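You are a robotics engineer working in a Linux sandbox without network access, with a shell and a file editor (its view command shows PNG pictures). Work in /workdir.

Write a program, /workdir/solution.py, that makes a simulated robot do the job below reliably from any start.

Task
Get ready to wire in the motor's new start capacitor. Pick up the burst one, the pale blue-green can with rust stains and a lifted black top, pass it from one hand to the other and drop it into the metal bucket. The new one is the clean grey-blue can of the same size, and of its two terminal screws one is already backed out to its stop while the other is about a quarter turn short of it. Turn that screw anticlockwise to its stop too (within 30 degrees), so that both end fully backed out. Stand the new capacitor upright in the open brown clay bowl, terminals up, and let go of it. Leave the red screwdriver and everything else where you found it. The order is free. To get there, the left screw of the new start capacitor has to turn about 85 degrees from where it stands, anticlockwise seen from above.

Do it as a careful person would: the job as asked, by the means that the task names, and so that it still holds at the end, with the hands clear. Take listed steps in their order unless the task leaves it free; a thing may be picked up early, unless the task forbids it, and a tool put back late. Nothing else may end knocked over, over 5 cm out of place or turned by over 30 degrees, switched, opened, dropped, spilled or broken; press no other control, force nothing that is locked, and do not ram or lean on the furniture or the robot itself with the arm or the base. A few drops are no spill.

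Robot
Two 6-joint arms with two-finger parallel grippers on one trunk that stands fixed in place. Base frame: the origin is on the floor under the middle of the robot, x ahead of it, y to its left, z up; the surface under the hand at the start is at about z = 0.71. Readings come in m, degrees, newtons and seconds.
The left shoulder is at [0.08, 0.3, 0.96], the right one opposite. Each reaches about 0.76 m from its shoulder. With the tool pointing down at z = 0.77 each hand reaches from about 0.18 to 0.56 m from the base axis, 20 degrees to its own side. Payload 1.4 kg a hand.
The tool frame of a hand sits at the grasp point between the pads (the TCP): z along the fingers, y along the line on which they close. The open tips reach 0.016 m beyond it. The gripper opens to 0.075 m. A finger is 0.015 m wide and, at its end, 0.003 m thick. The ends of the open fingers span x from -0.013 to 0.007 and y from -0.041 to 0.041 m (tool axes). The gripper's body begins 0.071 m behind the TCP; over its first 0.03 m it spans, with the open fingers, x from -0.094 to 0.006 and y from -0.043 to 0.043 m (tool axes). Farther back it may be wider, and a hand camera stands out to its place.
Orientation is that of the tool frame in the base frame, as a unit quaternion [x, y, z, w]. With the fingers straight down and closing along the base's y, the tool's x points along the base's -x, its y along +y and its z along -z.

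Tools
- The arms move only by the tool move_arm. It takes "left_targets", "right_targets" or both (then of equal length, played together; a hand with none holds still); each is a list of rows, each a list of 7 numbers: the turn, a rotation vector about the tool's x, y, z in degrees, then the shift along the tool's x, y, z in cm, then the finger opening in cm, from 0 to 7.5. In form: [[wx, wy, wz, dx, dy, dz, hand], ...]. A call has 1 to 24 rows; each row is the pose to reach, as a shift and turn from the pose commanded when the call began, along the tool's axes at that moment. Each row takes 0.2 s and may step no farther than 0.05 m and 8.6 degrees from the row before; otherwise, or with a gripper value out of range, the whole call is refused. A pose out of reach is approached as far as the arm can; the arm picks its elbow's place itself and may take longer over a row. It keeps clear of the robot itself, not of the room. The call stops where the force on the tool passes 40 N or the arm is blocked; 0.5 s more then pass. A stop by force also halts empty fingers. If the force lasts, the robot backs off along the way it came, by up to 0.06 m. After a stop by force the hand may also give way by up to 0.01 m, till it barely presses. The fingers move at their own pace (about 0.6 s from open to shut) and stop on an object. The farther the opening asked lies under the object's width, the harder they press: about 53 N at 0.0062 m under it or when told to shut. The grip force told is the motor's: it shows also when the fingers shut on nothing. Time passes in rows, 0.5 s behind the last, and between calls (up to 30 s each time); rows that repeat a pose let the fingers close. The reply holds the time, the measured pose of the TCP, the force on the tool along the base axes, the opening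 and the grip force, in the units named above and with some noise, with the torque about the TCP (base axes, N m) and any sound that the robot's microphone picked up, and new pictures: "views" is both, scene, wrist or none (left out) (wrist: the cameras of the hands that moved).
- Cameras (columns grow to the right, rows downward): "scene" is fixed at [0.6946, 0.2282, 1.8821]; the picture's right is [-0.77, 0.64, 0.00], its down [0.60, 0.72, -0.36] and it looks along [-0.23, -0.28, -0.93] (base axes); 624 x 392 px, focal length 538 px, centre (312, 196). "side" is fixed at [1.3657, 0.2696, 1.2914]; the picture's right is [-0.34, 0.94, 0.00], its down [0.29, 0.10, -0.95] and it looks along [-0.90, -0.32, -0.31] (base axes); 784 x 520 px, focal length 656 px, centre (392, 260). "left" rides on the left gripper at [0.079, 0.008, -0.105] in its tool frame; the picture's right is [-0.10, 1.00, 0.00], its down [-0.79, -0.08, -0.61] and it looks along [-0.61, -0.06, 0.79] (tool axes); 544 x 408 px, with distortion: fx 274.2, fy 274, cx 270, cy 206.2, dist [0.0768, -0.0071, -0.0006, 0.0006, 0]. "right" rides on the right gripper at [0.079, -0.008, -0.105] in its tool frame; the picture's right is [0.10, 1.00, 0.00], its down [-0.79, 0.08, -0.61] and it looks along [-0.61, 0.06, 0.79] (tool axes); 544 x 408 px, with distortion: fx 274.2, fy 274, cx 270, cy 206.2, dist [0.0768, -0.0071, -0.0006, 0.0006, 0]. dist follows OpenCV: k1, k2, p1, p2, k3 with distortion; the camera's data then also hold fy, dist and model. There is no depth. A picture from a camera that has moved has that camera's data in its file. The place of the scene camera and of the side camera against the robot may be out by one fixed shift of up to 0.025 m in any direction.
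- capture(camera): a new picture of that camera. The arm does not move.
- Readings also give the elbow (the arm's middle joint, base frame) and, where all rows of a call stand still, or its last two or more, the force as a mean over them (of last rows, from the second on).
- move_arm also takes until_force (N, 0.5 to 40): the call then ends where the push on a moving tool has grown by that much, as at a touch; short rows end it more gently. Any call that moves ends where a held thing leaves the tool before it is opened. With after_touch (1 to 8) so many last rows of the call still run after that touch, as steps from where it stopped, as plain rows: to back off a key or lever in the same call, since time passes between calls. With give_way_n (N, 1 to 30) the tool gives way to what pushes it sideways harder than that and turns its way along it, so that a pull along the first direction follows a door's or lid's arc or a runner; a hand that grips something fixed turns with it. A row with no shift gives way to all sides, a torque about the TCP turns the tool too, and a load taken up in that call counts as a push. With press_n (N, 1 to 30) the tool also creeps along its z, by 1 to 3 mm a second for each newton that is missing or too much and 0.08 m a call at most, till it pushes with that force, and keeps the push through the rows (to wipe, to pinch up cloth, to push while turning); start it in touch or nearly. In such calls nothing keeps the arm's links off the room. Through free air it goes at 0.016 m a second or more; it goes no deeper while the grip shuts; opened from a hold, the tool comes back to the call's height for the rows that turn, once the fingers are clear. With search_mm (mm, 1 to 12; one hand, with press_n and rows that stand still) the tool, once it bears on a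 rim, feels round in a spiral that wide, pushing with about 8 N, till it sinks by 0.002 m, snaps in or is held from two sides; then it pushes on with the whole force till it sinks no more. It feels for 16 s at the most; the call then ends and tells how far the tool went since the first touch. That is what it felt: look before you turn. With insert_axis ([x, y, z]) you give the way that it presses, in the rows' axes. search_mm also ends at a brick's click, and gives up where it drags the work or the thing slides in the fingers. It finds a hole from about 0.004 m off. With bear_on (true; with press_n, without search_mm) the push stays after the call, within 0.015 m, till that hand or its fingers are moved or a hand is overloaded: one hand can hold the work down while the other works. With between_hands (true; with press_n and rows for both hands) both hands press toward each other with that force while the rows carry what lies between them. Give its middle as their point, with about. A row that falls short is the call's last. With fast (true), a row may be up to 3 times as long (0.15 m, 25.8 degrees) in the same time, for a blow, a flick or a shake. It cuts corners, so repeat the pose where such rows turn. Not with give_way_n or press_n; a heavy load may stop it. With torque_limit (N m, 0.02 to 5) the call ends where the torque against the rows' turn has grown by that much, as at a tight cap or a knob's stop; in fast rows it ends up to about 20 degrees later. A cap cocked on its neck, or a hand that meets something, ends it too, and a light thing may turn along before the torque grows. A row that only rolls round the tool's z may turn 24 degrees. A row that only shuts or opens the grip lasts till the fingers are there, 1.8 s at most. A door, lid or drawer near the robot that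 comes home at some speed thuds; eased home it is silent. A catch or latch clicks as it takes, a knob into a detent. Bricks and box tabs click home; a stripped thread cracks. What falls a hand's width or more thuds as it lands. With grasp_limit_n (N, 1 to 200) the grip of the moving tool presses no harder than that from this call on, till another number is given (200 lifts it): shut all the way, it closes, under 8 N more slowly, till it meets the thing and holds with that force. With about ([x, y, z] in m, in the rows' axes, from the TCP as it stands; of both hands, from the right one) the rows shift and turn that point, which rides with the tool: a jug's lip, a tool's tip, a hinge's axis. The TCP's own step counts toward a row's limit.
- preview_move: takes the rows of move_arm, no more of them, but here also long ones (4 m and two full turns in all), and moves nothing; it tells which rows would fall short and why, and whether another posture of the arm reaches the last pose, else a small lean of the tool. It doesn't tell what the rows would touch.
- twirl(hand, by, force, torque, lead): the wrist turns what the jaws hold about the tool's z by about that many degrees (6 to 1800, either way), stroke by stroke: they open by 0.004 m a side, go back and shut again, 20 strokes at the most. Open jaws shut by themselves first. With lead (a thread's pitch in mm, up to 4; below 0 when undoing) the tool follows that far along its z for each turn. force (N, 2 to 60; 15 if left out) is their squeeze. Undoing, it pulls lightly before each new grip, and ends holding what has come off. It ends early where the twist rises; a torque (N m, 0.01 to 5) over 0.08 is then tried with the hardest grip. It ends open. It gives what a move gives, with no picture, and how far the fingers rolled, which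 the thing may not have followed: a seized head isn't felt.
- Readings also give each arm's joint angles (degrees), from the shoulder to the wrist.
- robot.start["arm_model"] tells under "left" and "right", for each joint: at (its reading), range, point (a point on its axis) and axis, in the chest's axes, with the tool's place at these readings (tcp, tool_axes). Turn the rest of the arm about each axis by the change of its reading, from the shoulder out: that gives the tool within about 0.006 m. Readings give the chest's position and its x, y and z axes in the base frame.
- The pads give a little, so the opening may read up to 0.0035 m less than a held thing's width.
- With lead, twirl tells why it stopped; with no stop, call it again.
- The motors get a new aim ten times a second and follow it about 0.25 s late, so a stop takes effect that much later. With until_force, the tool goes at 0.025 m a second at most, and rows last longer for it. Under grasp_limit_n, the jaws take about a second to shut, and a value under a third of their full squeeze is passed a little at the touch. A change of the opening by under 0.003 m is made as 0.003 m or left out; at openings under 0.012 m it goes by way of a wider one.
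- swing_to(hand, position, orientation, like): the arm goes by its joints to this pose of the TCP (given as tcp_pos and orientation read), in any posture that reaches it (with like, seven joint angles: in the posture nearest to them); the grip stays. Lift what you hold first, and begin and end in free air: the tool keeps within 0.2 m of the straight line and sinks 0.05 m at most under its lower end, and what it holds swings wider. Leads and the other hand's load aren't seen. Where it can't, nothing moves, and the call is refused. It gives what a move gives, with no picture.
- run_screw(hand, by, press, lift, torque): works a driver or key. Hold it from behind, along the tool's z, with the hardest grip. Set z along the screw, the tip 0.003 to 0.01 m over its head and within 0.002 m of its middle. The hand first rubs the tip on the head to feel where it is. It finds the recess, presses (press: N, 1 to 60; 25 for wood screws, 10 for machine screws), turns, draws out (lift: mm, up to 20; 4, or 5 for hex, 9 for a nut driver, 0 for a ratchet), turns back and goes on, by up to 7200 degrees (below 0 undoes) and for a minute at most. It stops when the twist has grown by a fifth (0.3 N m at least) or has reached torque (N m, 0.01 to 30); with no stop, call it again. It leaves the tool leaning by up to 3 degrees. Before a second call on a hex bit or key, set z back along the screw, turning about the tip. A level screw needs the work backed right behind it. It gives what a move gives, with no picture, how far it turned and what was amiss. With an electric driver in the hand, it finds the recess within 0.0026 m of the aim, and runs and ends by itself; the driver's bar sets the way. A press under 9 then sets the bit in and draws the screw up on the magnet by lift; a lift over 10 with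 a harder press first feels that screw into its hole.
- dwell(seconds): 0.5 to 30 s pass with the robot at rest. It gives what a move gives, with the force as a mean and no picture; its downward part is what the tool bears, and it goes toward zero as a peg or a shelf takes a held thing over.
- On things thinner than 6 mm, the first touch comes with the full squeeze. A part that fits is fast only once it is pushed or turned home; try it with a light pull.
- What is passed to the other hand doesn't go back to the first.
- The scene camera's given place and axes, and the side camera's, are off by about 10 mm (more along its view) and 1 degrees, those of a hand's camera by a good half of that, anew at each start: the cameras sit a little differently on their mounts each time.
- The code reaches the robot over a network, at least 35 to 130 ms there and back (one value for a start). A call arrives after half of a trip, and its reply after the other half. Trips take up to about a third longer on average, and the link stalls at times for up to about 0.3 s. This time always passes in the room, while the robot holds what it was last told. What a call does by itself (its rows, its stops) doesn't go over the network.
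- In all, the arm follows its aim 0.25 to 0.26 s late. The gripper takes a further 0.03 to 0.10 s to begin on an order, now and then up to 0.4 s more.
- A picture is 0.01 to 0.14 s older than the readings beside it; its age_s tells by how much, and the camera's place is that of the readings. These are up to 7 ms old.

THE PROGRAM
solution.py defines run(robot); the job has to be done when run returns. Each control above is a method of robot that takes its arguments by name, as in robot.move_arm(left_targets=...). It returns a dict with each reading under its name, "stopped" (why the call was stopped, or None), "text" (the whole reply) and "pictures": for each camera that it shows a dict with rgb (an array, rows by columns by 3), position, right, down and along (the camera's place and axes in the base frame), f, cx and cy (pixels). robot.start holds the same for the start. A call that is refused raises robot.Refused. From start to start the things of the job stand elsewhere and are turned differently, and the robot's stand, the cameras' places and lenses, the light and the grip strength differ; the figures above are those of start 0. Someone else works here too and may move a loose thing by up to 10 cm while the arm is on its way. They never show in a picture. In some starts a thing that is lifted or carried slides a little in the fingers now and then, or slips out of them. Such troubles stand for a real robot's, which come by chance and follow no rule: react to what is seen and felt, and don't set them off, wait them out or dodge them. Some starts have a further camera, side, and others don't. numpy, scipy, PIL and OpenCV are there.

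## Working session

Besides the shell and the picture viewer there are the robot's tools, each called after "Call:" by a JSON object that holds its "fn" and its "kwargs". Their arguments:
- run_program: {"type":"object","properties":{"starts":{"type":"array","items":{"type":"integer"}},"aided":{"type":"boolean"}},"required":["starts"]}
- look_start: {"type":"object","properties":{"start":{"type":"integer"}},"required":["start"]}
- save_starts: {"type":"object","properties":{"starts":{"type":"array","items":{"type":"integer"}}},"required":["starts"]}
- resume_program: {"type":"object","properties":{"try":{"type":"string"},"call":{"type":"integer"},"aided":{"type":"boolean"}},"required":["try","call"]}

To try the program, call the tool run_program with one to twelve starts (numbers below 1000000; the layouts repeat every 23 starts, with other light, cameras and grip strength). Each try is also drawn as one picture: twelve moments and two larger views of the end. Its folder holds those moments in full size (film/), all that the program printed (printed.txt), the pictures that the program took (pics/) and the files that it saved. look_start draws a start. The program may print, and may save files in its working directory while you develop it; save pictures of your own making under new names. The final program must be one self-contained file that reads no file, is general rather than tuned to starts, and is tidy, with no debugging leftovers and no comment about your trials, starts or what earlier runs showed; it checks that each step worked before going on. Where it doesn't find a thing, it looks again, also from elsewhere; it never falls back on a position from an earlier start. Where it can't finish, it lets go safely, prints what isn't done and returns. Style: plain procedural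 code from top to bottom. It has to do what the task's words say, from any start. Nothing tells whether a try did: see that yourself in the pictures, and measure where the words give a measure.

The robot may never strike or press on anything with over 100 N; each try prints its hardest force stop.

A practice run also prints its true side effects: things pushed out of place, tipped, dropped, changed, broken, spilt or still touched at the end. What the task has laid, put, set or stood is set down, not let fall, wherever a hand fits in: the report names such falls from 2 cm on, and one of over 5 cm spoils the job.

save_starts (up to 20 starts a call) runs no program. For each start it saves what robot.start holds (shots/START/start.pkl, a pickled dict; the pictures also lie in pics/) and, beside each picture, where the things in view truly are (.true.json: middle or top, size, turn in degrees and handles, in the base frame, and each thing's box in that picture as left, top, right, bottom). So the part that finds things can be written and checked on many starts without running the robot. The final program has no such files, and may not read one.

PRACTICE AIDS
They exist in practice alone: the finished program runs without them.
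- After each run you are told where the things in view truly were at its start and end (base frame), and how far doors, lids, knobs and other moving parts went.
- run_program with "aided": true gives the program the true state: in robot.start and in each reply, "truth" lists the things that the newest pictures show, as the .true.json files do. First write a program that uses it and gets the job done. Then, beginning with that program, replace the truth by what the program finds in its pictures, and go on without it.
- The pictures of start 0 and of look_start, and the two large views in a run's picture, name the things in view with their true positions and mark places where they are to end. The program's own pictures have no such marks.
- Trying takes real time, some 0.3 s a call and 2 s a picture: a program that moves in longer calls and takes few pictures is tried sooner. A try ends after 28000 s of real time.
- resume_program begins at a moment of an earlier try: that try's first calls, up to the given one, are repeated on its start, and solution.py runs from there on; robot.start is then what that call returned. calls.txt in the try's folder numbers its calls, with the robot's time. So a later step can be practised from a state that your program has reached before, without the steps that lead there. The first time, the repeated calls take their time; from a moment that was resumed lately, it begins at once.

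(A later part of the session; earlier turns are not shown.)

```bash
cd /workdir; cat dev/src/c.py; cat dev/src/dev.py; cat dev/build.py
```

```text
def look_at_can(job, name, guess):
    """Hold the right hand's camera over the guess, and give the named can's pose or None."""
    yaw = heading(outwards(job, "right", place(guess)))
    poses = (backed(pointing(place(guess), yaw, pitch), distance)
             for distance in (0.12, 0.2) for pitch in (15, 30, 45, 60))
    pose = first_reachable(job, "right", poses)
    if pose is None:
        return None
    travel(job, "right", pose)
    return measure_can(job, "right", name, guess)


def find_can(job, name):
    """Look for the can where it last was, then from the scene camera, then all over the bench."""
    def guesses():
        if name in job["seen"]:
            yield job["seen"][name]
            job["seen"].pop(name)
        park(job, "right")
        yield from survey_cans(job, name)[:3]
        for x, y in itertools.product((0.37, 0.52, 0.67), (-0.38, -0.2, -0.02, 0.16)):
            yield shifted([x, y, TABLE + CAN_RADIUS])

    for guess in guesses():
        can = look_at_can(job, name, guess)
        if can is not None and norm(place(can) - place(guess)) > 0.03:
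            can = look_at_can(job, name, can)
        if can is not None:
            job["seen"] = {other: pose for other, pose in job["seen"].items()
                           if other in RIMS or norm(place(pose) - place(can)) > 0.04}
            job["seen"][name] = settled(can)
            trace("found", name, place(can), can[:3, 0], can[:3, 2])
            return job["seen"][name]
    raise RuntimeError(f"the {name} can isn't to be found")


def measure_bowl(job):
    """Find the bowl with the right hand's camera, and put the scene camera right by it."""
    before = survey_rim(job, "bowl")
    yaw = heading(outwards(job, "right", place(before)))
    poses = (backed(pointing(place(before), yaw, pitch), distance)
             for distance in (0.14, 0.2, 0.26) for pitch in (35, 45, 55))
    for pose in poses:
        if not reachable(job, "right", [pose]):
            continue
        travel(job, "right", pose)
        cam = view(job, "right")
        rims = (find_rim(cam, "bowl", before, lift)[1] for lift in (0, -0.012, 0.012, -0.024, 0.024))
        rim, share = max((fit_rim(cam, rim, RIMS["bowl"][1]) for rim in rims), key=lambda fit: fit[1])
        trace("bowl", place(rim), rim[:3, 2], share)
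        if share > 0.5:
            break
    else:
        raise RuntimeError("the hand's camera can't make out the bowl")
    hand = place(cam["tool"])
    centre = hand + apply(turn_onto(rim[:3, 2], UP), place(rim) - hand)
    park(job, "right")
    if norm(place(survey_rim(job, "bowl")) - place(before)) > 0.008:
        raise RuntimeError("the bowl was moved")
    trace("bowl centre", centre, centre - place(job["seen"]["bowl"]))
    job["offset"]["scene"] += (centre - place(job["seen"]["bowl"])) * [1, 1, 0]


# ---------------------------------------------------------------- handling cans

def lying(can):
    return abs(can[2, 0]) < 0.25 and place(can)[2] < TABLE + 0.045


def settled(can):
    """A lying can's pose, put level on the bench."""
    if not lying(can):
        return can
    return frame_along(np.r_[place(can)[:2], TABLE + CAN_RADIUS], can[:3, 0] * [1, 1, 0], can[:3, 2])


def facing_hand(job, hand, can):
    """The can's frame, rolled until its z points to where the hand comes from."""
    side = UP if lying(can) else 0.3 * UP - outwards(job, hand, place(can))
    return frame_along(place(can), can[:3, 0], side)


def facing_palm(held):
    """The frame of a can in the tool's, rolled until its z points to the palm."""
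    return frame_along(place(held), held[:3, 0], -UP)


def roll_from(reference, can):
    return heading((inv(reference) @ can)[1:3, 1])


def grasp_at(along, pitch, roll=0, flip=0):
    """A tool pose in a can's frame: so far along it, leaning along it by pitch, round it by roll."""
    tool = turned([roll, 0, 0]) @ turned(UP * flip) @ pointing([along, 0, 0], 0, pitch)
    return backed(tool, 0.002 + 0.0003 * min(abs(roll), 20))


def first_grasp(job, hand, name, grasps):
    """The first grasp that is clear of everything; else one that brushes only the other can."""
    can, grasps = facing_hand(job, hand, job["seen"][name]), list(grasps)
    for targets in ([name], ["new", "burst"]):
        for grasp in grasps:
            if reachable(job, hand, [can @ grasp, backed(can @ grasp, 0.09)], 0.066, targets=targets):
                return grasp
    return None


def any_grasp(job, hand, name):
    """A grasp round the middle, from the label's side as far as the bench allows."""
    can = job["seen"][name]
    label = np.clip(roll_from(facing_hand(job, hand, can), can), -20, 20) * (name == "new")
    pitches = (10, 25, 40, 55, 70, -10, -25, -40)
    grasps = (grasp_at(along, pitch, roll, flip) @ turned(UP * twist)
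              for twist in (0, 20, -20) for along in (0, 0.03, -0.03) for flip in (0, 180)
              for roll in (label, 0, 20, -20) for pitch in pitches)
    return first_grasp(job, hand, name, grasps)


def close_on(job, hand, can):
    """Shut the fingers on the can, which they draw square between them."""
    set_grip(job, hand, 0)
    if not holds_can(job, hand):
        raise RuntimeError(f"the {hand} hand missed the can")
    held = inv(tool_pose(job, hand)) @ can
    job["held"][hand] = frame_along(place(held) * [1, 0, 1], held[:3, 0] * [1, 0, 1], held[:3, 2])


def pick_up(job, hand, name, grasp):
    """Take the can from where it was last seen, looking at it twice more on the way down."""
    if grasp is None:
        raise RuntimeError(f"the {hand} hand can't get at the {name} can")
    can = job["seen"][name]
    set_grip(job, hand, OPEN if abs(grasp[2, 1]) < 0.1 else 0.066)
    travel(job, hand, backed(facing_hand(job, hand, can) @ grasp, 0.09))
    for distance in (0.045, 0):
        now = measure_can(job, hand, name, can)
        if now is None or norm(place(now) - place(can)) > 0.03 or abs(now[:3, 0] @ can[:3, 0]) < 0.95:
            raise RuntimeError(f"the {name} can isn't where it was")
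        can = frame_along(place(now), now[:3, 0] * np.sign(now[:3, 0] @ can[:3, 0]), can[:3, 2])
        reach(job, hand, backed(facing_hand(job, hand, can) @ grasp, distance))
    close_on(job, hand, can)
    job["holding"] = name
    del job["seen"][name]
    rise(job, hand, 0.055)
    measure_held(job, hand)


def lay_down(job, hand):
    """Lay the held can on a free spot, as nearly label up and pointing ahead as the hand can."""
    name, held = job["holding"], job["held"][hand]
    side = facing_palm(held)
    tilt = np.clip(-roll_from(side, held), -20, 20) * (name == "new")
    tools = (shifted(WORK_SPOT + [0, y, 0]) @ turned(UP * (WORK_YAW + way * yaw))
             @ turned([roll, 0, 0]) @ inv(side)
             for yaw in range(0, 181, 15) for way in (1, -1) for y in (0, 0.09, 0.18)
             for roll in (tilt, tilt / 2, 0))
    tool = next((tool for tool in tools if reachable(job, hand, [tool, lifted(tool, 0.06)], 0.06, held)), None)
    if tool is None:
        raise RuntimeError(f"there is no free spot for the {name} can")
    travel(job, hand, lifted(tool, 0.035))
    lower(job, hand, tool)
    let_go(job, hand, 0.062)
    job["seen"][name] = settled(tool_pose(job, hand) @ held)
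    follow(job, hand, [backed(job["aim"][hand], 0.07)], 0.015)
    set_grip(job, hand, OPEN)


def arrange(job, name, plan):
    """Lay the can, just found, afresh until plan(job) gives a way to go on with it."""
    for _ in range(8):
        way = plan(job)
        if way is not None:
            return way
        pick_up(job, "right", name, any_grasp(job, "right", name))
        lay_down(job, "right")
        find_can(job, name)
    raise RuntimeError(f"the {name} can won't lie as it is needed")


# ---------------------------------------------------------------- the burst can

def meeting_for(job, side):
    """Where the can should be for the hands to meet, when the right one holds it like this."""
    for spot, yaw in MEETINGS:
        can = shifted(spot) @ turned(UP * yaw)
        giver, taker = can @ turned([GIVING_ROLL, 0, 0]) @ inv(side), can @ taking_grasp(side)
        if (reachable(job, "right", [giver, backed(giver, 0.08)], targets=["burst"])
                and reachable(job, "left", [taker, backed(taker, 0.12)], targets=["burst"])):
            return can
    return None


def taking_grasp(side):
    """The left hand's grasp, across the right one's and well along the can from it."""
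    along = max(place(inv(side))[0] - 0.052, -0.036)
    return turned([TAKING_ROLL, 0, 0]) @ pointing([along, 0, 0], 180, -5)


def passing_grasp(job):
    grasps = (grasp_at(0.028, pitch, 0, flip) for pitch in (10, 18, 25) for flip in (0, 180))
    return first_grasp(job, "right", "burst", grasps)


def pass_can(job):
    """Pick the burst can up by its far half and hand its near half to the left hand."""
    if job["held"]["right"] is not None:
        lay_down(job, "right")
    find_can(job, "burst")
    pick_up(job, "right", "burst", arrange(job, "burst", passing_grasp))
    held = job["held"]["right"]
    if held[0, 0] > 0:
        held = job["held"]["right"] = held @ turned(UP * 180)
    can = meeting_for(job, facing_palm(held))
    if can is None:
        raise RuntimeError("there is no room for the hands to meet")
    travel(job, "right", can @ turned([GIVING_ROLL, 0, 0]) @ inv(facing_palm(held)))
    travel(job, "left", backed(can @ taking_grasp(facing_palm(held)), 0.12))
    measure_held(job, "right")
    side = facing_palm(job["held"]["right"])
    if place(inv(side))[0] < 0.012:
        raise RuntimeError("the can has slid, so that too little of it is free")
    can = tool_pose(job, "right") @ side
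    for distance in (0.07, 0.035, 0):
        cam = view(job, "left")
        for finger in both_sides(FINGER, 2 * CAN_RADIUS):
            cover(cam, apply(can @ inv(side), finger), 0)
        seen, share = best_fit(cam, can)
        trace("taking", place(seen), seen[:3, 0], place(can), share)
        if share < 0.5 or norm(place(seen) - place(can)) > 0.045 or not holds_can(job, "right"):
            raise RuntimeError("the left hand doesn't see the can in the right one")
        can = frame_along(place(seen), seen[:3, 0], can[:3, 2])
        reach(job, "left", backed(facing_hand_up(can) @ taking_grasp(side), distance), 0.015)
    close_on(job, "left", can)
    let_go(job, "right")
    job["passed"] = True
    follow(job, "right", [backed(job["aim"]["right"], 0.08)], 0.015)
    park(job, "right")


def facing_hand_up(can):
    return frame_along(place(can), can[:3, 0], UP)


def in_bucket(job):
    """Whether the burst can left the hand over the bucket, and the bench shows only one can."""
    last = job["seen"].get("burst")
    if last is None or norm((place(last) - place(job["seen"]["bucket"]))[:2]) > RIMS["bucket"][1][1]:
        return False
    job["binned"] = len(survey_cans(job, "burst")) < 2
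    del job["seen"]["burst"]
    return job["binned"]


def bin_burst_can(job):
    """Get the burst can into the left hand by way of the right one, and drop it into the bucket."""
    if job["passed"] and job["held"]["left"] is None:
        if in_bucket(job):
            return
        find_can(job, "burst")
        park(job, "right")
        grasp = any_grasp(job, "left", "burst")
        if grasp is not None:
            pick_up(job, "left", "burst", grasp)
    if job["held"]["left"] is None:
        survey_rim(job, "bucket")
        pass_can(job)
    measure_held(job, "left")
    mouth = place(survey_rim(job, "bucket"))
    out, held = outwards(job, "left", mouth), job["held"]["left"]
    tools = (pointing(mouth - short * out + UP * height, heading(out), pitch) @ shifted(-place(held))
             for short in (0, 0.02, 0.04) for height in (0.085, 0.11, 0.14) for pitch in range(15, 91, 15))
    tool = first_reachable(job, "left", tools, held)
    if tool is None:
        raise RuntimeError("the bucket is out of reach")
    travel(job, "left", lifted(tool, 0.015))
    if not still_there(job, "bucket"):
        raise RuntimeError("the bucket isn't where it was")
    if not holds_can(job, "left"):
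        raise RuntimeError("the can slipped out on the way to the bucket")
    let_go(job, "left")
    job["seen"]["burst"] = shifted(mouth)
    park(job, "left")
    if not in_bucket(job):
        raise RuntimeError("the burst can is still on the bench")


# ---------------------------------------------------------------- the new can

def on_screw(can, lift=0.0, turn=0.0):
    """The tool pose with the fingertips on either side of the left screw's head."""
    return can @ pointing(LEFT_SCREW + UP * lift, SCREW_YAW + turn, 0) @ shifted(-PINCH)


def screw_in_reach(job):
    can = job["seen"]["new"]
    tools = [on_screw(can, 0.045)] + [on_screw(can, 0.005, turn) for turn in (0, 35, 70, 110)]
    suits = lying(can) and can[2, 2] > 0.9 and reachable(job, "right", tools, 0.014, targets=["new"])
    return can if suits else None


def track_label(job, can):
    """Read the new can's pose afresh. Gives it with the camera that saw it."""
    cam = view(job, "right")
    now = read_label(cam, can)
    if now is None:
        now = read_label(cam, best_fit(cam, can)[0])
    if now is None or norm(place(now) - place(can)) > 0.025:
        raise RuntimeError("the new can isn't where it was")
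    return now, cam


def pinch_screw(job, can):
    """Find the way down by the camera and shut the fingertips on the screw's head.

    Each correction comes down anew from above, so that the joints' friction acts the same way.
    """
    set_grip(job, "right", 0.014)
    travel(job, "right", on_screw(can, 0.045))
    can, cam = track_label(job, can)
    for lift, tolerance in ((0.025, 0.005), (0.008, 0.002), (0, [0.002, 0.002, 0.0009])):
        for _ in range(7):
            miss = inv(cam["tool"]) @ on_screw(can, lift)
            trace("servo", lift, 1000 * place(miss), turn_between(np.eye(4), miss))
            if (np.abs(place(miss)) < tolerance).all():
                break
            aim = job["aim"]["right"] @ miss
            follow(job, "right", [backed(aim, 0.018)] * 2 + [aim], 0.007, rest=2)
            can, cam = track_label(job, can)
        else:
            raise RuntimeError("the fingertips don't settle over the screw")
    width = set_grip(job, "right", 0, force=30)
    trace("pinch", width)
    if not 0.0045 < width < 0.0075:
        raise RuntimeError("the fingertips missed the screw's head")
    return can


def turn_screw(job):
    """Turn the left screw with the fingertips until it takes the can along, which is its stop."""
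    if job["held"]["right"] is not None:
        lay_down(job, "right")
    find_can(job, "new")
    start, cam = track_label(job, pinch_screw(job, arrange(job, "new", screw_in_reach)))
    can, hold = start, inv(start) @ cam["tool"]
    for step in (20, 20, 20, 15, 10, 8, 7, 6, 6):
        pivot = job["aim"]["right"] @ shifted(PINCH)
        follow(job, "right", [pivot @ turned(UP * -angle) @ shifted(-PINCH)
                              for angle in np.linspace(0, step, 6)[1:]], rest=2)
        can, cam = track_label(job, can)
        job["turned"] -= turn_between(hold, inv(can) @ cam["tool"])[2]
        hold, followed = inv(can) @ cam["tool"], turn_between(start, can)[2] > 5
        trace("turn", job["turned"], turn_between(start, can), opening_of(job, "right"))
        if followed or opening_of(job, "right") < 0.0045:
            break
    set_grip(job, "right", 0.013)
    follow(job, "right", [backed(job["aim"]["right"], 0.05)], 0.008, rest=2)
    can, cam = track_label(job, can)
    job["seen"]["new"] = settled(can)
    set_grip(job, "right", OPEN)
    slot, depth = slot_angle(cam, can)
    trace("slot", slot, depth, job["turned"])
    job["signs of stop"] += int(followed) + int(abs(slot) <= 15 and depth > 0.12)
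    if job["signs of stop"] < (2 if job["turned"] > 60 else 4):
        raise RuntimeError("the screw doesn't show yet that it is at its stop")


def clear_of_can(tool):
    return lifted(backed(tool, 0.06), 0.015)


def standing_pose(job, held):
    """The tool pose that stands the held can in the middle of the bowl, or None."""
    floor = place(job["seen"]["bowl"]) - UP * BOWL_DEPTH
    out = outwards(job, "right", floor)
    for short, swing in itertools.product((0, 0.005, 0.01, 0.015), (0, 15, -15)):
        can = turned(UP * swing) @ frame_along(np.zeros(3), UP, -out)
        tool = shifted(floor - short * out + UP * CAN_HALF) @ can @ inv(facing_palm(held))
        if reachable(job, "right", [tool, lifted(tool, 0.11), clear_of_can(tool)], targets=["bowl", "new"]):
            return tool, short
    return None, np.inf


def standing_grasp(job):
    """A grasp near the top that lets the hand stand the can in the bowl, as near its middle as can be."""
    grasps = [backed(grasp_at(0.03, pitch), 0.002) for pitch in (-18, -12, -8)]
    shorts = [standing_pose(job, inv(grasp))[1] for grasp in grasps]
    if min(shorts) == np.inf:
        raise RuntimeError("the bowl is out of reach")
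    return first_grasp(job, "right", "new", [grasps[k] for k in np.argsort(shorts, kind="stable") if shorts[k] < np.inf])


def stands_in_bowl(job):
    can = find_can(job, "new")
    if lying(can):
        return False
    bowl = survey_rim(job, "bowl")
    trace("stands", place(can) - place(bowl), can[:3, 0])
    return norm((place(can) - place(bowl))[:2]) < 0.035 and can[2, 0] > np.cos(np.radians(14))


def over_bowl(job):
    """The pose that stands the can in the bowl, by a new look at how it is held."""
    measure_held(job, "right")
    tool = standing_pose(job, job["held"]["right"])[0]
    if tool is None:
        lay_down(job, "right")
        raise RuntimeError("the bowl can't be reached with this hold")
    return tool


def put_in_bowl(job):
    survey_rim(job, "bowl")
    if job["held"]["right"] is None:
        pick_up(job, "right", "new", arrange(job, "new", standing_grasp))
        survey_rim(job, "bowl")
    travel(job, "right", lifted(over_bowl(job), BOWL_DEPTH + 0.05))
    tool = over_bowl(job)
    follow(job, "right", [corrected(job, "right", lifted(tool, BOWL_DEPTH + 0.02))], 0.01, rest=2)
    if not still_there(job, "bowl"):
        raise RuntimeError("the bowl isn't where it was")
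    lower(job, "right", over_bowl(job))
    can = tool_pose(job, "right") @ job["held"]["right"]
    let_go(job, "right")
    job["seen"]["new"] = can
    follow(job, "right", [clear_of_can(job["aim"]["right"])], 0.012, rest=2)


def stand_new_can(job):
    """Stand the new can in the bowl, terminals up, and see that it stays so."""
    if job["held"]["right"] is not None or not stands_in_bowl(job):
        put_in_bowl(job)
        if not stands_in_bowl(job):
            raise RuntimeError("the new can doesn't stand in the bowl")
    park(job, "right")


# ---------------------------------------------------------------- the job

def leave_bucket(job):
    """Lift the left hand, which may start in or by the bucket, straight up over the rim's height."""
    aim = job["aim"]["left"]
    if place(aim)[2] < 0.96:
        aim = lifted(aim, 0.96 - place(aim)[2])
        follow(job, "left", [aim, lifted(aim, 0.09) @ turned([0, -25, 0])], 0.02)


def get_ready(job):
    """Lift the hands clear, find everything and put the cameras right."""
    if "bucket" not in job["seen"]:
        leave_bucket(job)
    survey_rim(job, "bucket")
    calibrate(job, "right")
    measure_bowl(job)
    survey_rim(job, "bucket")
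    survey_rim(job, "bowl")
    job["seen"].update(zip(("burst", "new"), survey_cans(job, "burst")))
    calibrate(job, "left")
    park(job, "left")


def recover(job):
    """After a mishap: keep hold of a can that is still held, and free and park the empty hands."""
    for hand in HANDS:
        held = job["held"][hand]
        if held is not None and holds_can(job, hand):
            continue
        if held is not None:
            job["seen"][job["holding"]] = shifted(np.r_[apply(tool_pose(job, hand), place(held))[:2], TABLE + CAN_RADIUS])
            job["held"][hand] = None
        if norm(place(pointing(*PARKING[hand])) - place(job["aim"][hand])) > 0.01:
            if job["grip"][hand] == 0:
                set_grip(job, hand, min(OPEN, opening_of(job, hand) + 0.007))
            if inverse(job["arm"][hand], backed(job["aim"][hand], 0.06)) is not None:
                follow(job, hand, [backed(job["aim"][hand], 0.06)], 0.015)
            set_grip(job, hand, OPEN)
            park(job, hand)


def put_down(job):
    for hand in HANDS:
        if job["held"][hand] is not None:
            lay_down(job, hand)
        park(job, hand)


def attempt(job, step, tries):
    """Do a step, beginning it again after each mishap. Tells whether it got done."""
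    for count in range(tries):
        try:
            if count:
                recover(job)
            step(job)
            return True
        except (RuntimeError, job["robot"].Refused) as mishap:
            print(f"{step.__name__}: {mishap}")
    return False


def run(robot):
    start = robot.start
    job = {"robot": robot, "reply": start, "seen": {}, "edges": {}, "holding": None, "passed": False, "binned": False, "turned": 0, "signs of stop": 0,
           "held": dict.fromkeys(HANDS), "grip": dict.fromkeys(HANDS, OPEN),
           "arm": {hand: arm_model(start, hand) for hand in HANDS},
           "offset": {name: np.zeros(3) for name in (*HANDS, "scene")}}
    job["aim"] = {hand: tool_pose(job, hand) for hand in HANDS}
    job["mount"] = {hand: inv(job["aim"][hand]) @ camera_pose(start["pictures"][hand])
                    for hand in HANDS}
    ready = attempt(job, get_ready, 4)
    for step, outcome in ((bin_burst_can, "the burst capacitor is in the bucket"),
                          (turn_screw, "the new capacitor's left screw is backed out"),
                          (stand_new_can, "the new capacitor stands in the bowl")):
        if ready and attempt(job, step, TRIES):
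            print("Done:", outcome)
        else:
            print("NOT done:", outcome)
            attempt(job, recover, 2)
            attempt(job, put_down, 2)


# ---- development only
import pickle, time, traceback
np.set_printoptions(precision=4, suppress=True, linewidth=220)
LOG, COUNT, QUIET = [], [0], [False]
def trace(*a):
    if not QUIET[0]: print('   ', *[round(float(x), 4) if isinstance(x, (float, np.floating)) else x for x in a])
_view, _run, _follow = view, run, follow
def view(job, name):
    cam = _view(job, name)
    keep = {k: v for k, v in cam.items() if k != 'log'}
    keep['rgb'] = cam['rgb'].astype(np.uint8); keep['clear'] = cam['clear'].astype(np.uint8)
    state = {k: pickle.loads(pickle.dumps(v)) for k, v in job.items() if k not in ('robot', 'reply')}
    state['reply'] = {k: v for k, v in job['reply'].items() if k != 'pictures'}
    LOG.append((name, keep, state, TRUTH[0]))
    print(f'  view {len(LOG) - 1} {name} (call {COUNT[0]})')
    return cam
TRUTH = [None]
class Spy:
    def __init__(s, r): s.r, s.start, s.Refused = r, r.start, r.Refused
    def capture(s, **k):
        COUNT[0] += 1; rep = s.r.capture(**k); TRUTH[0] = rep.get('truth'); return rep
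    def move_arm(s, **k):
        COUNT[0] += 1; rep = s.r.move_arm(**k)
        extra = [l for l in rep['text'].split('\n') if not l.startswith(('clock', 'left_', 'right_', 'chest', 'right joints', 'left joints'))]
        extra = [l for l in extra if not l.startswith('stops so far')]
        if extra: print('  TEXT', ' | '.join(extra)[:330])
        return rep
def follow(job, hand, path, *a, **k):
    import sys
    who = sys._getframe(1).f_code.co_name + '<' + sys._getframe(2).f_code.co_name
    try: return _follow(job, hand, path, *a, **k)
    finally:
        r = job['reply']; t = tool_pose(job, hand)
        if not QUIET[0]: print(f"  {COUNT[0]} t{r['clock']} {hand[0]} {who} p", place(t).round(3), 'err', (1000 * (place(t) - place(job['aim'][hand]))).round(0), turn_between(job['aim'][hand], t).round(1), 'F', r[hand + '_wrist_force'], 'o', r[hand + '_opening'], 'q', joint_angles(job, hand).round(0))
SPY=[False]
_follow2 = follow
def follow(job, hand, path, *a, **k):
    import sys
    who = sys._getframe(1).f_code.co_name + '<' + sys._getframe(2).f_code.co_name
    try: return _follow(job, hand, path, *a, **k)
    finally:
        r = job['reply']; t = tool_pose(job, hand)
        if not QUIET[0]: print(f"  {COUNT[0]} t{r['clock']} {hand[0]} {who} p", place(t).round(3), 'err', (1000 * (place(t) - place(job['aim'][hand]))).round(0), turn_between(job['aim'][hand], t).round(1), 'F', r[hand + '_wrist_force'], 'o', r[hand + '_opening'], 'q', joint_angles(job, hand).round(0))
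        if SPY[0]:
            view(job, 'scene')
            th = TRUTH[0]['things'] if isinstance(TRUTH[0], dict) else TRUTH[0]
            if job['held'][hand] is not None:
                c = t @ job['held'][hand]; print('      est', place(c), c[:3, 0])
            for x in th or []:
                if x['name'] in ('new start capacitor', 'clay bowl'): print('      TRUE', x['name'], x['centre'], x['yaw'], x['tilt'], x['foot_top_z'])
def run(robot):
    try: _run(Spy(robot))
    except Exception: print(traceback.format_exc())
    finally: pickle.dump(LOG, open('log.pkl', 'wb'))
import sys,re,textwrap
def source(final):
    s=''.join(open(f'/workdir/dev/src/{k}.py').read() for k in 'abc')
    lab=open('/workdir/dev/label.b85').read().strip()
    s=s.replace('@LABEL@','\n'.join('    "%s"'%lab[i:i+90] for i in range(0,len(lab),90)))
    if final: return re.sub(r'(?m)^ *trace\(.*\n','',s)
    return s+open('/workdir/dev/src/dev.py').read()
if __name__=='__main__':
    final='final' in sys.argv
    s=source(final)
    for a in sys.argv[1:]:
        if a.endswith('.py'): s+=open(a).read()
    if 'resume' in sys.argv:
        import pickle,base64,glob
        k=sys.argv.index('resume'); run,vid,code=sys.argv[k+1:k+4]
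        d=sorted(glob.glob(f'/workdir/runs/{run}*'))[0]
        st=pickle.load(open(d+'/log.pkl','rb'))[int(vid)][2]
        print('call', re.search(rf'view {vid} \w+ \(call (\d+)',open(d+'/printed.txt').read()).group(1), d)
        s+=f"\ndef _run(robot):\n    job=pickle.loads(base64.b64decode({base64.b64encode(pickle.dumps(st))!r})); job['robot']=robot; job.setdefault('edges',dict())\n"+textwrap.indent(code,'    ')+'\n'
    open('/workdir/solution.py','w').write(s); print(len(s.splitlines()),'lines')
    open('/workdir/dev/sol.py','w').write(source(False))
```

```bash
cd /workdir; ls runs/017_start63; cut -c1-220 runs/017_start63/printed.txt | head -150
```

```text
calls.txt
film
film.png
log.pkl
pics
printed.txt
solution.py
  1 t2.6 l leave_bucket<get_ready p [0.304 0.3   1.047] err [-4. -0. -3.] [ 0.1  1.2 -0.1] F [0.7, 0.5, 0.1] o 0.075 q [  0. -17. 104.  68.  90.  -0.]
  2 t5.3 l travel<park p [0.241 0.46  1.057] err [ 1.  0. -3.] [0.1 0.1 0.3] F [0.3, 0.8, -0.2] o 0.075 q [-41. -17. 102.  70.  92.   3.]
  3 t7.4 r travel<park p [ 0.301 -0.419  0.9  ] err [1. 1. 0.] [ 0.1  0.4 -0.2] F [-0.6, 2.1, -0.6] o 0.075 q [-26.  12. 110.  59.  90.  -1.]
  view 0 scene (call 4)
    sight bucket 0.6681 [0.6333 0.2287 0.968 ]
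  5 t10.3 r travel<calibrate p [ 0.324 -0.2    0.824] err [ 4. -1.  4.] [-0.2 -0.6  0.4] F [-0.1, -0.4, 1.7] o 0.075 q [ 20.  21. 117.  41.  90.  -0.]
  6 t12.1 r set_grip<calibrate p [ 0.324 -0.201  0.824] err [ 4. -1.  4.] [-0.2 -0.6  0.4] F [-0.4, 0.3, 1.2] o 0.075 q [ 20.  21. 117.  41.  90.  -0.]
  view 1 right (call 7)
  8 t14.3 r set_grip<calibrate p [ 0.321 -0.202  0.822] err [ 1. -2.  2.] [-0.1 -0.2  0.3] F [-2.3, -0.8, 0.7] o 0.0165 q [ 21.  21. 117.  41.  90.  -0.]
  view 2 right (call 9)
  10 t16.5 r set_grip<calibrate p [ 0.322 -0.201  0.822] err [ 2. -1.  2.] [-0.  -0.5  0.1] F [0.2, -0.2, 1.7] o 0.0748 q [ 21.  21. 117.  41.  90.  -0.]
    calibrate right [-1.6297  1.2983  9.5341 -0.0168] [ 0.0616 -0.003   0.1447  0.0777  0.05    0.1202 -0.2601 -0.1955]
  11 t19.5 r travel<park p [ 0.298 -0.421  0.896] err [-2. -1. -4.] [ 0.2  0.8 -0.2] F [0.2, 0.0, -1.8] o 0.0748 q [-27.  12. 111.  58.  90.  -2.]
  view 3 scene (call 12)
    sight bowl 0.5758 [ 0.8482 -0.208   0.786 ]
  13 t23.1 r travel<measure_bowl p [ 0.736 -0.223  0.873] err [ 2. -2.  6.] [ 0.2 -0.3  0.1] F [-4.1, -0.3, 1.6] o 0.0748 q [ 6. 64. 46. 14. 90.  0.]
  view 4 right (call 14)
    bowl [ 0.803  -0.2305  0.809 ] [-0.0262 -0.0125  0.9996] 0.4833
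  15 t25.1 r travel<measure_bowl p [ 0.684 -0.228  0.891] err [ -1.  -2. -10.] [0.2 1.1 0.1] F [7.1, 0.9, -1.2] o 0.0748 q [ 6. 48. 71.  7. 90.  0.]
  view 5 right (call 16)
    bowl [ 0.7598 -0.2388  0.8077] [-0.0116 -0.026   0.9996] 0.4083
  17 t27.7 r travel<measure_bowl p [ 0.666 -0.23   0.974] err [ 0. -1.  4.] [ 0.1 -0.6  0. ] F [-5.2, -0.7, -1.2] o 0.0748 q [ 7. 49. 45. 40. 90.  0.]
  view 6 right (call 18)
    bowl [ 0.7799 -0.2392  0.803 ] [-0.0621 -0.0357  0.9974] 0.9146
  19 t31.7 r travel<park p [ 0.301 -0.419  0.899] err [ 1.  1. -1.] [ 0.2  0.1 -0.6] F [4.5, -0.1, 0.4] o 0.0748 q [-26.  12. 110.  58.  90.  -1.]
  view 7 scene (call 20)
    sight bowl 0.5965 [ 0.8    -0.2263  0.786 ]
get_ready: the bowl was moved
  view 8 scene (call 21)
    sight bucket 0.6716 [0.635  0.2307 0.968 ]
  22 t34.8 r travel<calibrate p [ 0.321 -0.198  0.823] err [1. 2. 3.] [-0.1 -0.7  0.1] F [0.0, -0.1, 1.7] o 0.0748 q [ 21.  21. 118.  41.  90.   0.]
  23 t36.5 r set_grip<calibrate p [ 0.321 -0.198  0.823] err [1. 2. 3.] [-0.1 -0.6  0.1] F [-0.1, -1.0, 1.5] o 0.0748 q [ 21.  21. 118.  41.  90.   0.]
  view 9 right (call 24)
  25 t38.7 r set_grip<calibrate p [ 0.32  -0.199  0.823] err [0. 1. 3.] [-0.1 -0.5  0.1] F [0.2, 0.2, 0.1] o 0.0162 q [ 21.  21. 118.  41.  90.   0.]
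  view 10 right (call 26)
  27 t41.2 r set_grip<calibrate p [ 0.32  -0.199  0.822] err [0. 1. 2.] [-0.1 -0.4  0.1] F [-1.2, -0.6, 1.3] o 0.075 q [ 21.  21. 118.  41.  90.   0.]
    calibrate right [ 0.0028 -0.0093 -0.0087 -0.0337] [-0.0596 -0.0128  0.099   0.0775  0.3044  0.1494 -0.3445 -0.2146]
  view 11 scene (call 28)
    sight bowl 0.5948 [ 0.7999 -0.2263  0.786 ]
  29 t45.4 r travel<measure_bowl p [ 0.701 -0.236  0.891] err [-0.  0.  6.] [-0.1 -0.3 -0.2] F [-16.2, -1.1, -2.5] o 0.075 q [ 6. 62. 41. 32. 90. -0.]
  view 12 right (call 30)
    bowl [ 0.7607 -0.242   0.8074] [ 0.0133 -0.0211  0.9997] 0.4
  31 t48.0 r travel<measure_bowl p [ 0.685 -0.237  0.857] err [-1.  1. -9.] [-0.1  1.1 -0.2] F [9.9, 0.3, -1.6] o 0.075 q [ 6. 51. 74.  1. 90. -0.]
  view 13 right (call 32)
    bowl [ 0.758  -0.2505  0.8061] [-0.0262 -0.0375  0.999 ] 0.45
  33 t50.4 r travel<measure_bowl p [ 0.659 -0.24   0.916] err [ -0.   0. -11.] [ 0.   0.9 -0.1] F [1.8, 0.5, -1.6] o 0.075 q [ 6. 47. 61. 28. 90. -0.]
  view 14 right (call 34)
    bowl [ 0.7765 -0.244   0.8032] [-0.0606 -0.0356  0.9975] 0.8333
  35 t54.0 r travel<park p [ 0.301 -0.42   0.901] err [1. 0. 1.] [ 0.2  0.1 -0.3] F [2.5, -1.8, 0.0] o 0.075 q [-26.  12. 110.  58.  90.  -1.]
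  view 15 scene (call 36)
    sight bowl 0.5999 [ 0.8    -0.2264  0.786 ]
    bowl centre [ 0.7694 -0.2482  0.7964] [-0.0306 -0.0218  0.0104]
  view 16 scene (call 37)
    sight bucket 0.6802 [0.6034 0.2081 0.968 ]
  view 17 scene (call 38)
    sight bowl 0.6211 [ 0.7687 -0.2471  0.786 ]
  view 18 scene (call 39)
    patch [ 0.564 -0.104  0.735] 1.0 0.2837 0.0039
    patch [ 0.54  -0.244  0.735] 0.9583 0.2676 0.028
    patch [ 0.856 -0.576  0.735] 0.475 0.3298 -0.0085
    patch [0.82  0.28  0.735] 0.3 0.2574 -0.0146
    patch [ 0.664 -0.292  0.735] 0.4 0.0 0.0
    patch [ 0.648 -0.248  0.735] 0.375 0.0 0.0
  41 t62.5 l travel<calibrate p [ 0.33  -0.021  0.814] err [-1. -1.  4.] [ 0.5 -0.5 -0. ] F [-2.8, 3.1, 0.7] o 0.075 q [50. 50. 72. 58. 90.  0.]
  42 t64.2 l set_grip<calibrate p [ 0.33  -0.021  0.814] err [-1. -1.  4.] [ 0.5 -0.5 -0. ] F [-3.2, 2.8, -0.1] o 0.075 q [50. 50. 72. 58. 90.  0.]
  view 19 left (call 43)
  44 t66.6 l set_grip<calibrate p [ 0.33  -0.021  0.814] err [-0. -1.  4.] [ 0.3 -0.4 -0. ] F [-2.3, 2.1, 0.1] o 0.0157 q [50. 50. 72. 58. 90.  0.]
  view 20 left (call 45)
  46 t68.9 l set_grip<calibrate p [ 0.329 -0.021  0.814] err [-1. -1.  4.] [ 0.2 -0.2  0.1] F [-3.7, 4.5, 0.5] o 0.075 q [50. 50. 72. 58. 90.  0.]
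    calibrate left [5.2233 0.0264 5.0006 0.3551] [-0.0947  0.0175  0.0366  0.0651  0.3031  0.0617 -0.244  -0.1448]
  48 t76.9 l travel<park p [0.244 0.46  1.06 ] err [4. 1. 0.] [ 0.4 -0.1  0.5] F [2.5, 0.6, 1.8] o 0.075 q [-41. -17. 101.  70.  92.   3.]
  view 21 scene (call 49)
    sight bucket 0.6806 [0.6034 0.2082 0.968 ]
  50 t80.0 r travel<look_at_can p [ 0.509 -0.247  0.855] err [-1.  1.  4.] [ 0.1 -0.1  0. ] F [-6.0, -0.7, 0.4] o 0.075 q [ 7. 40. 79. 46. 90.  0.]
  view 22 right (call 51)
    outline burst [ 0.54  -0.244  0.735] [ 0.555  -0.2341  0.7415] 0.9583
    label 0.56 17 0.3805
    identify burst 0.2834 0.0358 False
    end 144 0.172
    inked 1301 2139
    found burst [ 0.555  -0.2341  0.7415] [ 0.9992 -0.0108  0.039 ] [ 0.0238  0.936  -0.3513]
  52 t82.6 r set_grip<pick_up p [ 0.509 -0.246  0.855] err [-0.  1.  4.] [ 0.1 -0.1  0. ] F [-5.9, -0.2, 0.9] o 0.075 q [ 7. 40. 79. 46. 90.  0.]
  53 t85.3 r travel<pick_up p [ 0.568 -0.236  0.828] err [ 1. -1.  2.] [-0.1 -0.4 -0.3] F [-8.5, -1.7, -0.5] o 0.075 q [ 7. 65. 39. 66. 91.  7.]
  view 23 right (call 54)
    outline burst [ 0.555  -0.2341  0.735 ] [ 0.5575 -0.2343  0.737 ] 0.9674
    label unlike 0.5454
    identify burst 0.2782 0.0373 False
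    end 0 0
    inked 1831 2147
  55 t87.3 r reach<pick_up p [ 0.577 -0.234  0.786] err [1. 0. 2.] [-0.3 -0.1 -0. ] F [2.6, 0.1, 0.7] o 0.075 q [ 7. 68. 43. 58. 91.  8.]
  56 t88.5 r reach<pick_up p [ 0.572 -0.236  0.776] err [-2. -1. -7.] [-0.2  0.7 -0.2] F [6.3, 0.8, -0.4] o 0.075 q [ 7. 68. 44. 57. 92.  8.]
  57 t89.6 r reach<pick_up p [ 0.577 -0.235  0.786] err [-1. -2. -4.] [-0.1  0.6 -0.3] F [-5.2, -1.1, -0.8] o 0.075 q [ 7. 68. 43. 58. 92.  8.]
  58 t90.8 r reach<pick_up p [ 0.577 -0.234  0.784] err [-1. -2. -4.] [ 0.1  0.5 -0. ] F [5.6, -0.1, 0.5] o 0.075 q [ 7. 68. 43. 58. 92.  8.]
  view 24 right (call 59)
    outline burst [ 0.5575 -0.2343  0.737 ] [ 0.5557 -0.2358  0.7366] 0.9556
    label 0.5509 15 0.35
    identify burst 0.27 0.0343 False
    end 0 0
    inked 1941 1965
  60 t92.9 r reach<pick_up p [ 0.582 -0.236  0.744] err [-2.  1.  4.] [ 0.1 -0.   0.3] F [-6.6, -1.0, 0.3] o 0.075 q [ 7. 72. 45. 51. 92.  8.]
  61 t94.1 r reach<pick_up p [ 0.587 -0.236  0.742] err [2. 1. 6.] [ 0.1 -0.6  0.3] F [-8.3, -0.8, 0.6] o 0.075 q [ 7. 73. 43. 51. 92.  8.]
  62 t95.2 r reach<pick_up p [ 0.582 -0.237  0.736] err [0. 0. 1.] [ 0.2 -0.1  0.2] F [-3.6, 0.0, 0.4] o 0.075 q [ 7. 73. 44. 51. 92.  8.]
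  63 t96.4 r reach<pick_up p [ 0.585 -0.236  0.742] err [2. 1. 3.] [ 0.3 -0.3  0.1] F [0.8, -0.6, 0.3] o 0.075 q [ 7. 73. 42. 52. 92.  8.]
  64 t98.5 r set_grip<close_on p [ 0.585 -0.236  0.742] err [2. 0. 3.] [ 0.2 -0.3  0. ] F [3.0, 1.1, 0.2] o 0.0496 q [ 7. 73. 43. 52. 92.  7.]
  65 t99.9 r rise<pick_up p [ 0.577 -0.237  0.777] err [ -6.  -0. -16.] [ 0.4  1.6 -0.1] F [11.3, 1.1, -4.5] o 0.0496 q [ 7. 71. 39. 60. 92.  7.]
  view 25 right (call 66)
    held right 0.807 [ 0.0309 -0.0008 -0.0004] [-0.9869  0.0286  0.1591] [ 0.0293  0.     -0.0013] [-0.9843  0.      0.1765]
  67 t102.5 r travel<pass_can p [ 0.428 -0.156  0.807] err [  3.  -4. -12.] [ 0.9  0.4 -0. ] F [6.1, 1.0, -4.3] o 0.0496 q [ 10.  53.  73.  64.  56. -28.]
  69 t112.1 l travel<pass_can p [ 0.307 -0.109  0.87 ] err [ 1. -2.  4.] [-0.6 -0.3 -0.7] F [-2.1, -0.6, 2.1] o 0.075 q [ 72.  31. 132. -46. 115. -80.]
  view 26 right (call 70)
    held right 0.8246 [ 0.0309 -0.0006  0.0004] [-0.9857  0.0301  0.166 ] [ 0.0309 -0.0008 -0.0004] [-0.9869  0.0286  0.1591]
  view 27 left (call 71)
    taking [ 0.4027 -0.1732  0.8032] [ 0.7596  0.6503 -0.0131] [ 0.4027 -0.1732  0.8032] 0
bin_burst_can: the left hand doesn't see the can in the right one
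  TEXT left hand out of reach, approached as far as the arm can: row 2 (row 2: the arm would meet the robot's body; short by 0.009 m and 0.0 degrees)
  72 t113.2 l recover<attempt p [ 0.294 -0.094  0.87 ] err [0. 0. 0.] [0. 0. 0.] F [1.5, -1.0, -2.0] o 0.075 q [ 73.  28. 136. -46. 116. -79.]
bin_burst_can: the left arm fell short
  TEXT left hand out of reach, approached as far as the arm can: row 1 (row 1: the arm would meet the robot's body; short by 0.012 m and 0.0 degrees)
  73 t113.9 l recover<attempt p [ 0.294 -0.094  0.87 ] err [0. 0. 0.] [0. 0. 0.] F [1.2, -1.9, -2.1] o 0.075 q [ 73.  28. 136. -46. 116. -79.]
bin_burst_can: the left arm fell short
  TEXT left hand out of reach, approached as far as the arm can: row 1 (row 1: the arm would meet the robot's body; short by 0.012 m and 0.0 degrees)
  74 t114.7 l recover<attempt p [ 0.294 -0.094  0.87 ] err [0. 0. 0.] [0. 0. 0.] F [1.7, -3.0, -2.2] o 0.075 q [ 73.  28. 136. -46. 116. -79.]
bin_burst_can: the left arm fell short
  TEXT left hand out of reach, approached as far as the arm can: row 1 (row 1: the arm would meet the robot's body; short by 0.013 m and 0.0 degrees)
  75 t115.5 l recover<attempt p [ 0.294 -0.094  0.87 ] err [0. 0. 0.] [0. 0. 0.] F [0.8, -2.7, -3.0] o 0.075 q [ 73.  28. 136. -46. 116. -79.]
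bin_burst_can: the left arm fell short
  TEXT left hand out of reach, approached as far as the arm can: row 1 (row 1: the arm would meet the robot's body; short by 0.012 m and 0.0 degrees)
  76 t116.2 l recover<attempt p [ 0.294 -0.094  0.87 ] err [0. 0. 0.] [0. 0. 0.] F [1.7, -1.9, -2.4] o 0.075 q [ 73.  28. 136. -46. 116. -79.]
bin_burst_can: the left arm fell short
  TEXT left hand out of reach, approached as far as the arm can: row 1 (row 1: the arm would meet the robot's body; short by 0.012 m and 0.0 degrees)
  77 t117.0 l recover<attempt p [ 0.294 -0.094  0.87 ] err [0. 0. 0.] [0. 0. 0.] F [1.0, -1.4, -2.4] o 0.075 q [ 73.  28. 136. -46. 116. -79.]
bin_burst_can: the left arm fell short
  TEXT left hand out of reach, approached as far as the arm can: row 1 (row 1: the arm would meet the robot's body; short by 0.013 m and 0.0 degrees)
  78 t117.7 l recover<attempt p [ 0.294 -0.094  0.87 ] err [0. 0. 0.] [0. 0. 0.] F [0.6, -2.0, -2.4] o 0.075 q [ 73.  28. 136. -46. 116. -79.]
bin_burst_can: the left arm fell short
  TEXT left hand out of reach, approached as far as the arm can: row 1 (row 1: the arm would meet the robot's body; short by 0.012 m and 0.0 degrees)
  79 t118.5 l recover<attempt p [ 0.294 -0.094  0.87 ] err [0. 0. 0.] [0. 0. 0.] F [1.9, -3.1, -1.8] o 0.075 q [ 73.  28. 136. -46. 116. -79.]
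bin_burst_can: the left arm fell short
  TEXT left hand out of reach, approached as far as the arm can: row 1 (row 1: the arm would meet the robot's body; short by 0.011 m and 0.0 degrees)
  80 t119.3 l recover<attempt p [ 0.294 -0.094  0.87 ] err [0. 0. 0.] [0. 0. 0.] F [1.3, -2.5, -2.9] o 0.075 q [ 73.  28. 136. -46. 116. -79.]
bin_burst_can: the left arm fell short
NOT done: the burst capacitor is in the bucket
  TEXT left hand out of reach, approached as far as the arm can: row 1 (row 1: the arm would meet the robot's body; short by 0.012 m and 0.0 degrees)
  81 t120.0 l recover<attempt p [ 0.294 -0.094  0.87 ] err [0. 0. 0.] [0. 0. 0.] F [2.2, -2.9, -2.1] o 0.075 q [ 73.  28. 136. -46. 116. -79.]
recover: the left arm fell short
  TEXT left hand out of reach, approached as far as the arm can: row 1 (row 1: the arm would meet the robot's body; short by 0.011 m and 0.0 degrees)
  82 t120.8 l recover<attempt p [ 0.294 -0.094  0.87 ] err [0. 0. 0.] [0. 0. 0.] F [1.0, -1.9, -2.0] o 0.075 q [ 73.  28. 136. -46. 116. -79.]
recover: the left arm fell short
  TEXT left hand out of reach, approached as far as the arm can: row 1 (row 1: the arm would meet the robot's body; short by 0.021 m and 2.0 degrees)
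  83 t121.9 l travel<park p [ 0.293 -0.095  0.874] err [0. 0. 0.] [0. 0. 0.] F [0.7, 0.8, -5.6] o 0.075 q [ 74.  27. 136. -45. 116. -79.]
```

```bash
cd /workdir; cat dev/sheet.py; python3 dev/sheet.py 017_start63 3 1.0 4-6,25,26,27 2>&1 | tail -3
```

```text
import pickle,sys,cv2,numpy as np,glob
def find(run): return sorted(glob.glob(f'/workdir/runs/{run}*'))[0]
def load(run):
    L=pickle.load(open(find(run)+'/log.pkl','rb'))
    return L
def getcam(L,i):
    c=dict(L[i][1]); c['rgb']=c['rgb'].astype(np.float32); c['log']=np.log(c['rgb']+12); c['clear']=c['clear'].astype(np.float32); return c
def tile(ims,cols,out='/workdir/dev/m1.png'):
    h=max(i.shape[0] for i in ims); w=max(i.shape[1] for i in ims)
    ims=[cv2.copyMakeBorder(i,0,h-i.shape[0],0,w-i.shape[1],0) for i in ims]
    while len(ims)%cols: ims.append(ims[0]*0)
    cv2.imwrite(out,np.vstack([np.hstack(ims[k:k+cols]) for k in range(0,len(ims),cols)]))
def picture(L,i,scale=1,mask=True):
    name,cam=L[i][:2]; im=cam['rgb'][:,:,::-1].copy()
    if mask: cv2.drawContours(im,cv2.findContours(cam['clear'],cv2.RETR_LIST,cv2.CHAIN_APPROX_NONE)[0],-1,(0,0,255),1)
    im=cv2.resize(im,None,fx=scale,fy=scale,interpolation=cv2.INTER_AREA if scale<1 else cv2.INTER_CUBIC)
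    cv2.putText(im,f'{i} {name}',(5,18),0,0.55,(0,255,255),2); return im
if __name__=='__main__':
    a=sys.argv; L=load(a[1]); ids=[]
    for x in a[4:]:
        ids+= list(range(int(x.split('-')[0]),min(len(L),int(x.split('-')[1])+1))) if '-' in x else [int(x)]
    tile([picture(L,i,float(a[3])) for i in ids or range(len(L))],int(a[2]))
    ids+= list(range(int(x.split('-')[0]),min(len(L),int(x.split('-')[1])+1))) if '-' in x else [int(x)]
                                                     ~~~^^^^^^^^^^^^^^^^^
ValueError: invalid literal for int() with base 10: '6,25,26,27'
```

```bash
cd /workdir; python3 dev/sheet.py 017_start63 3 1.0 4-6 25 26 27 2>&1 | tail -3
```

```text
(no output)
```

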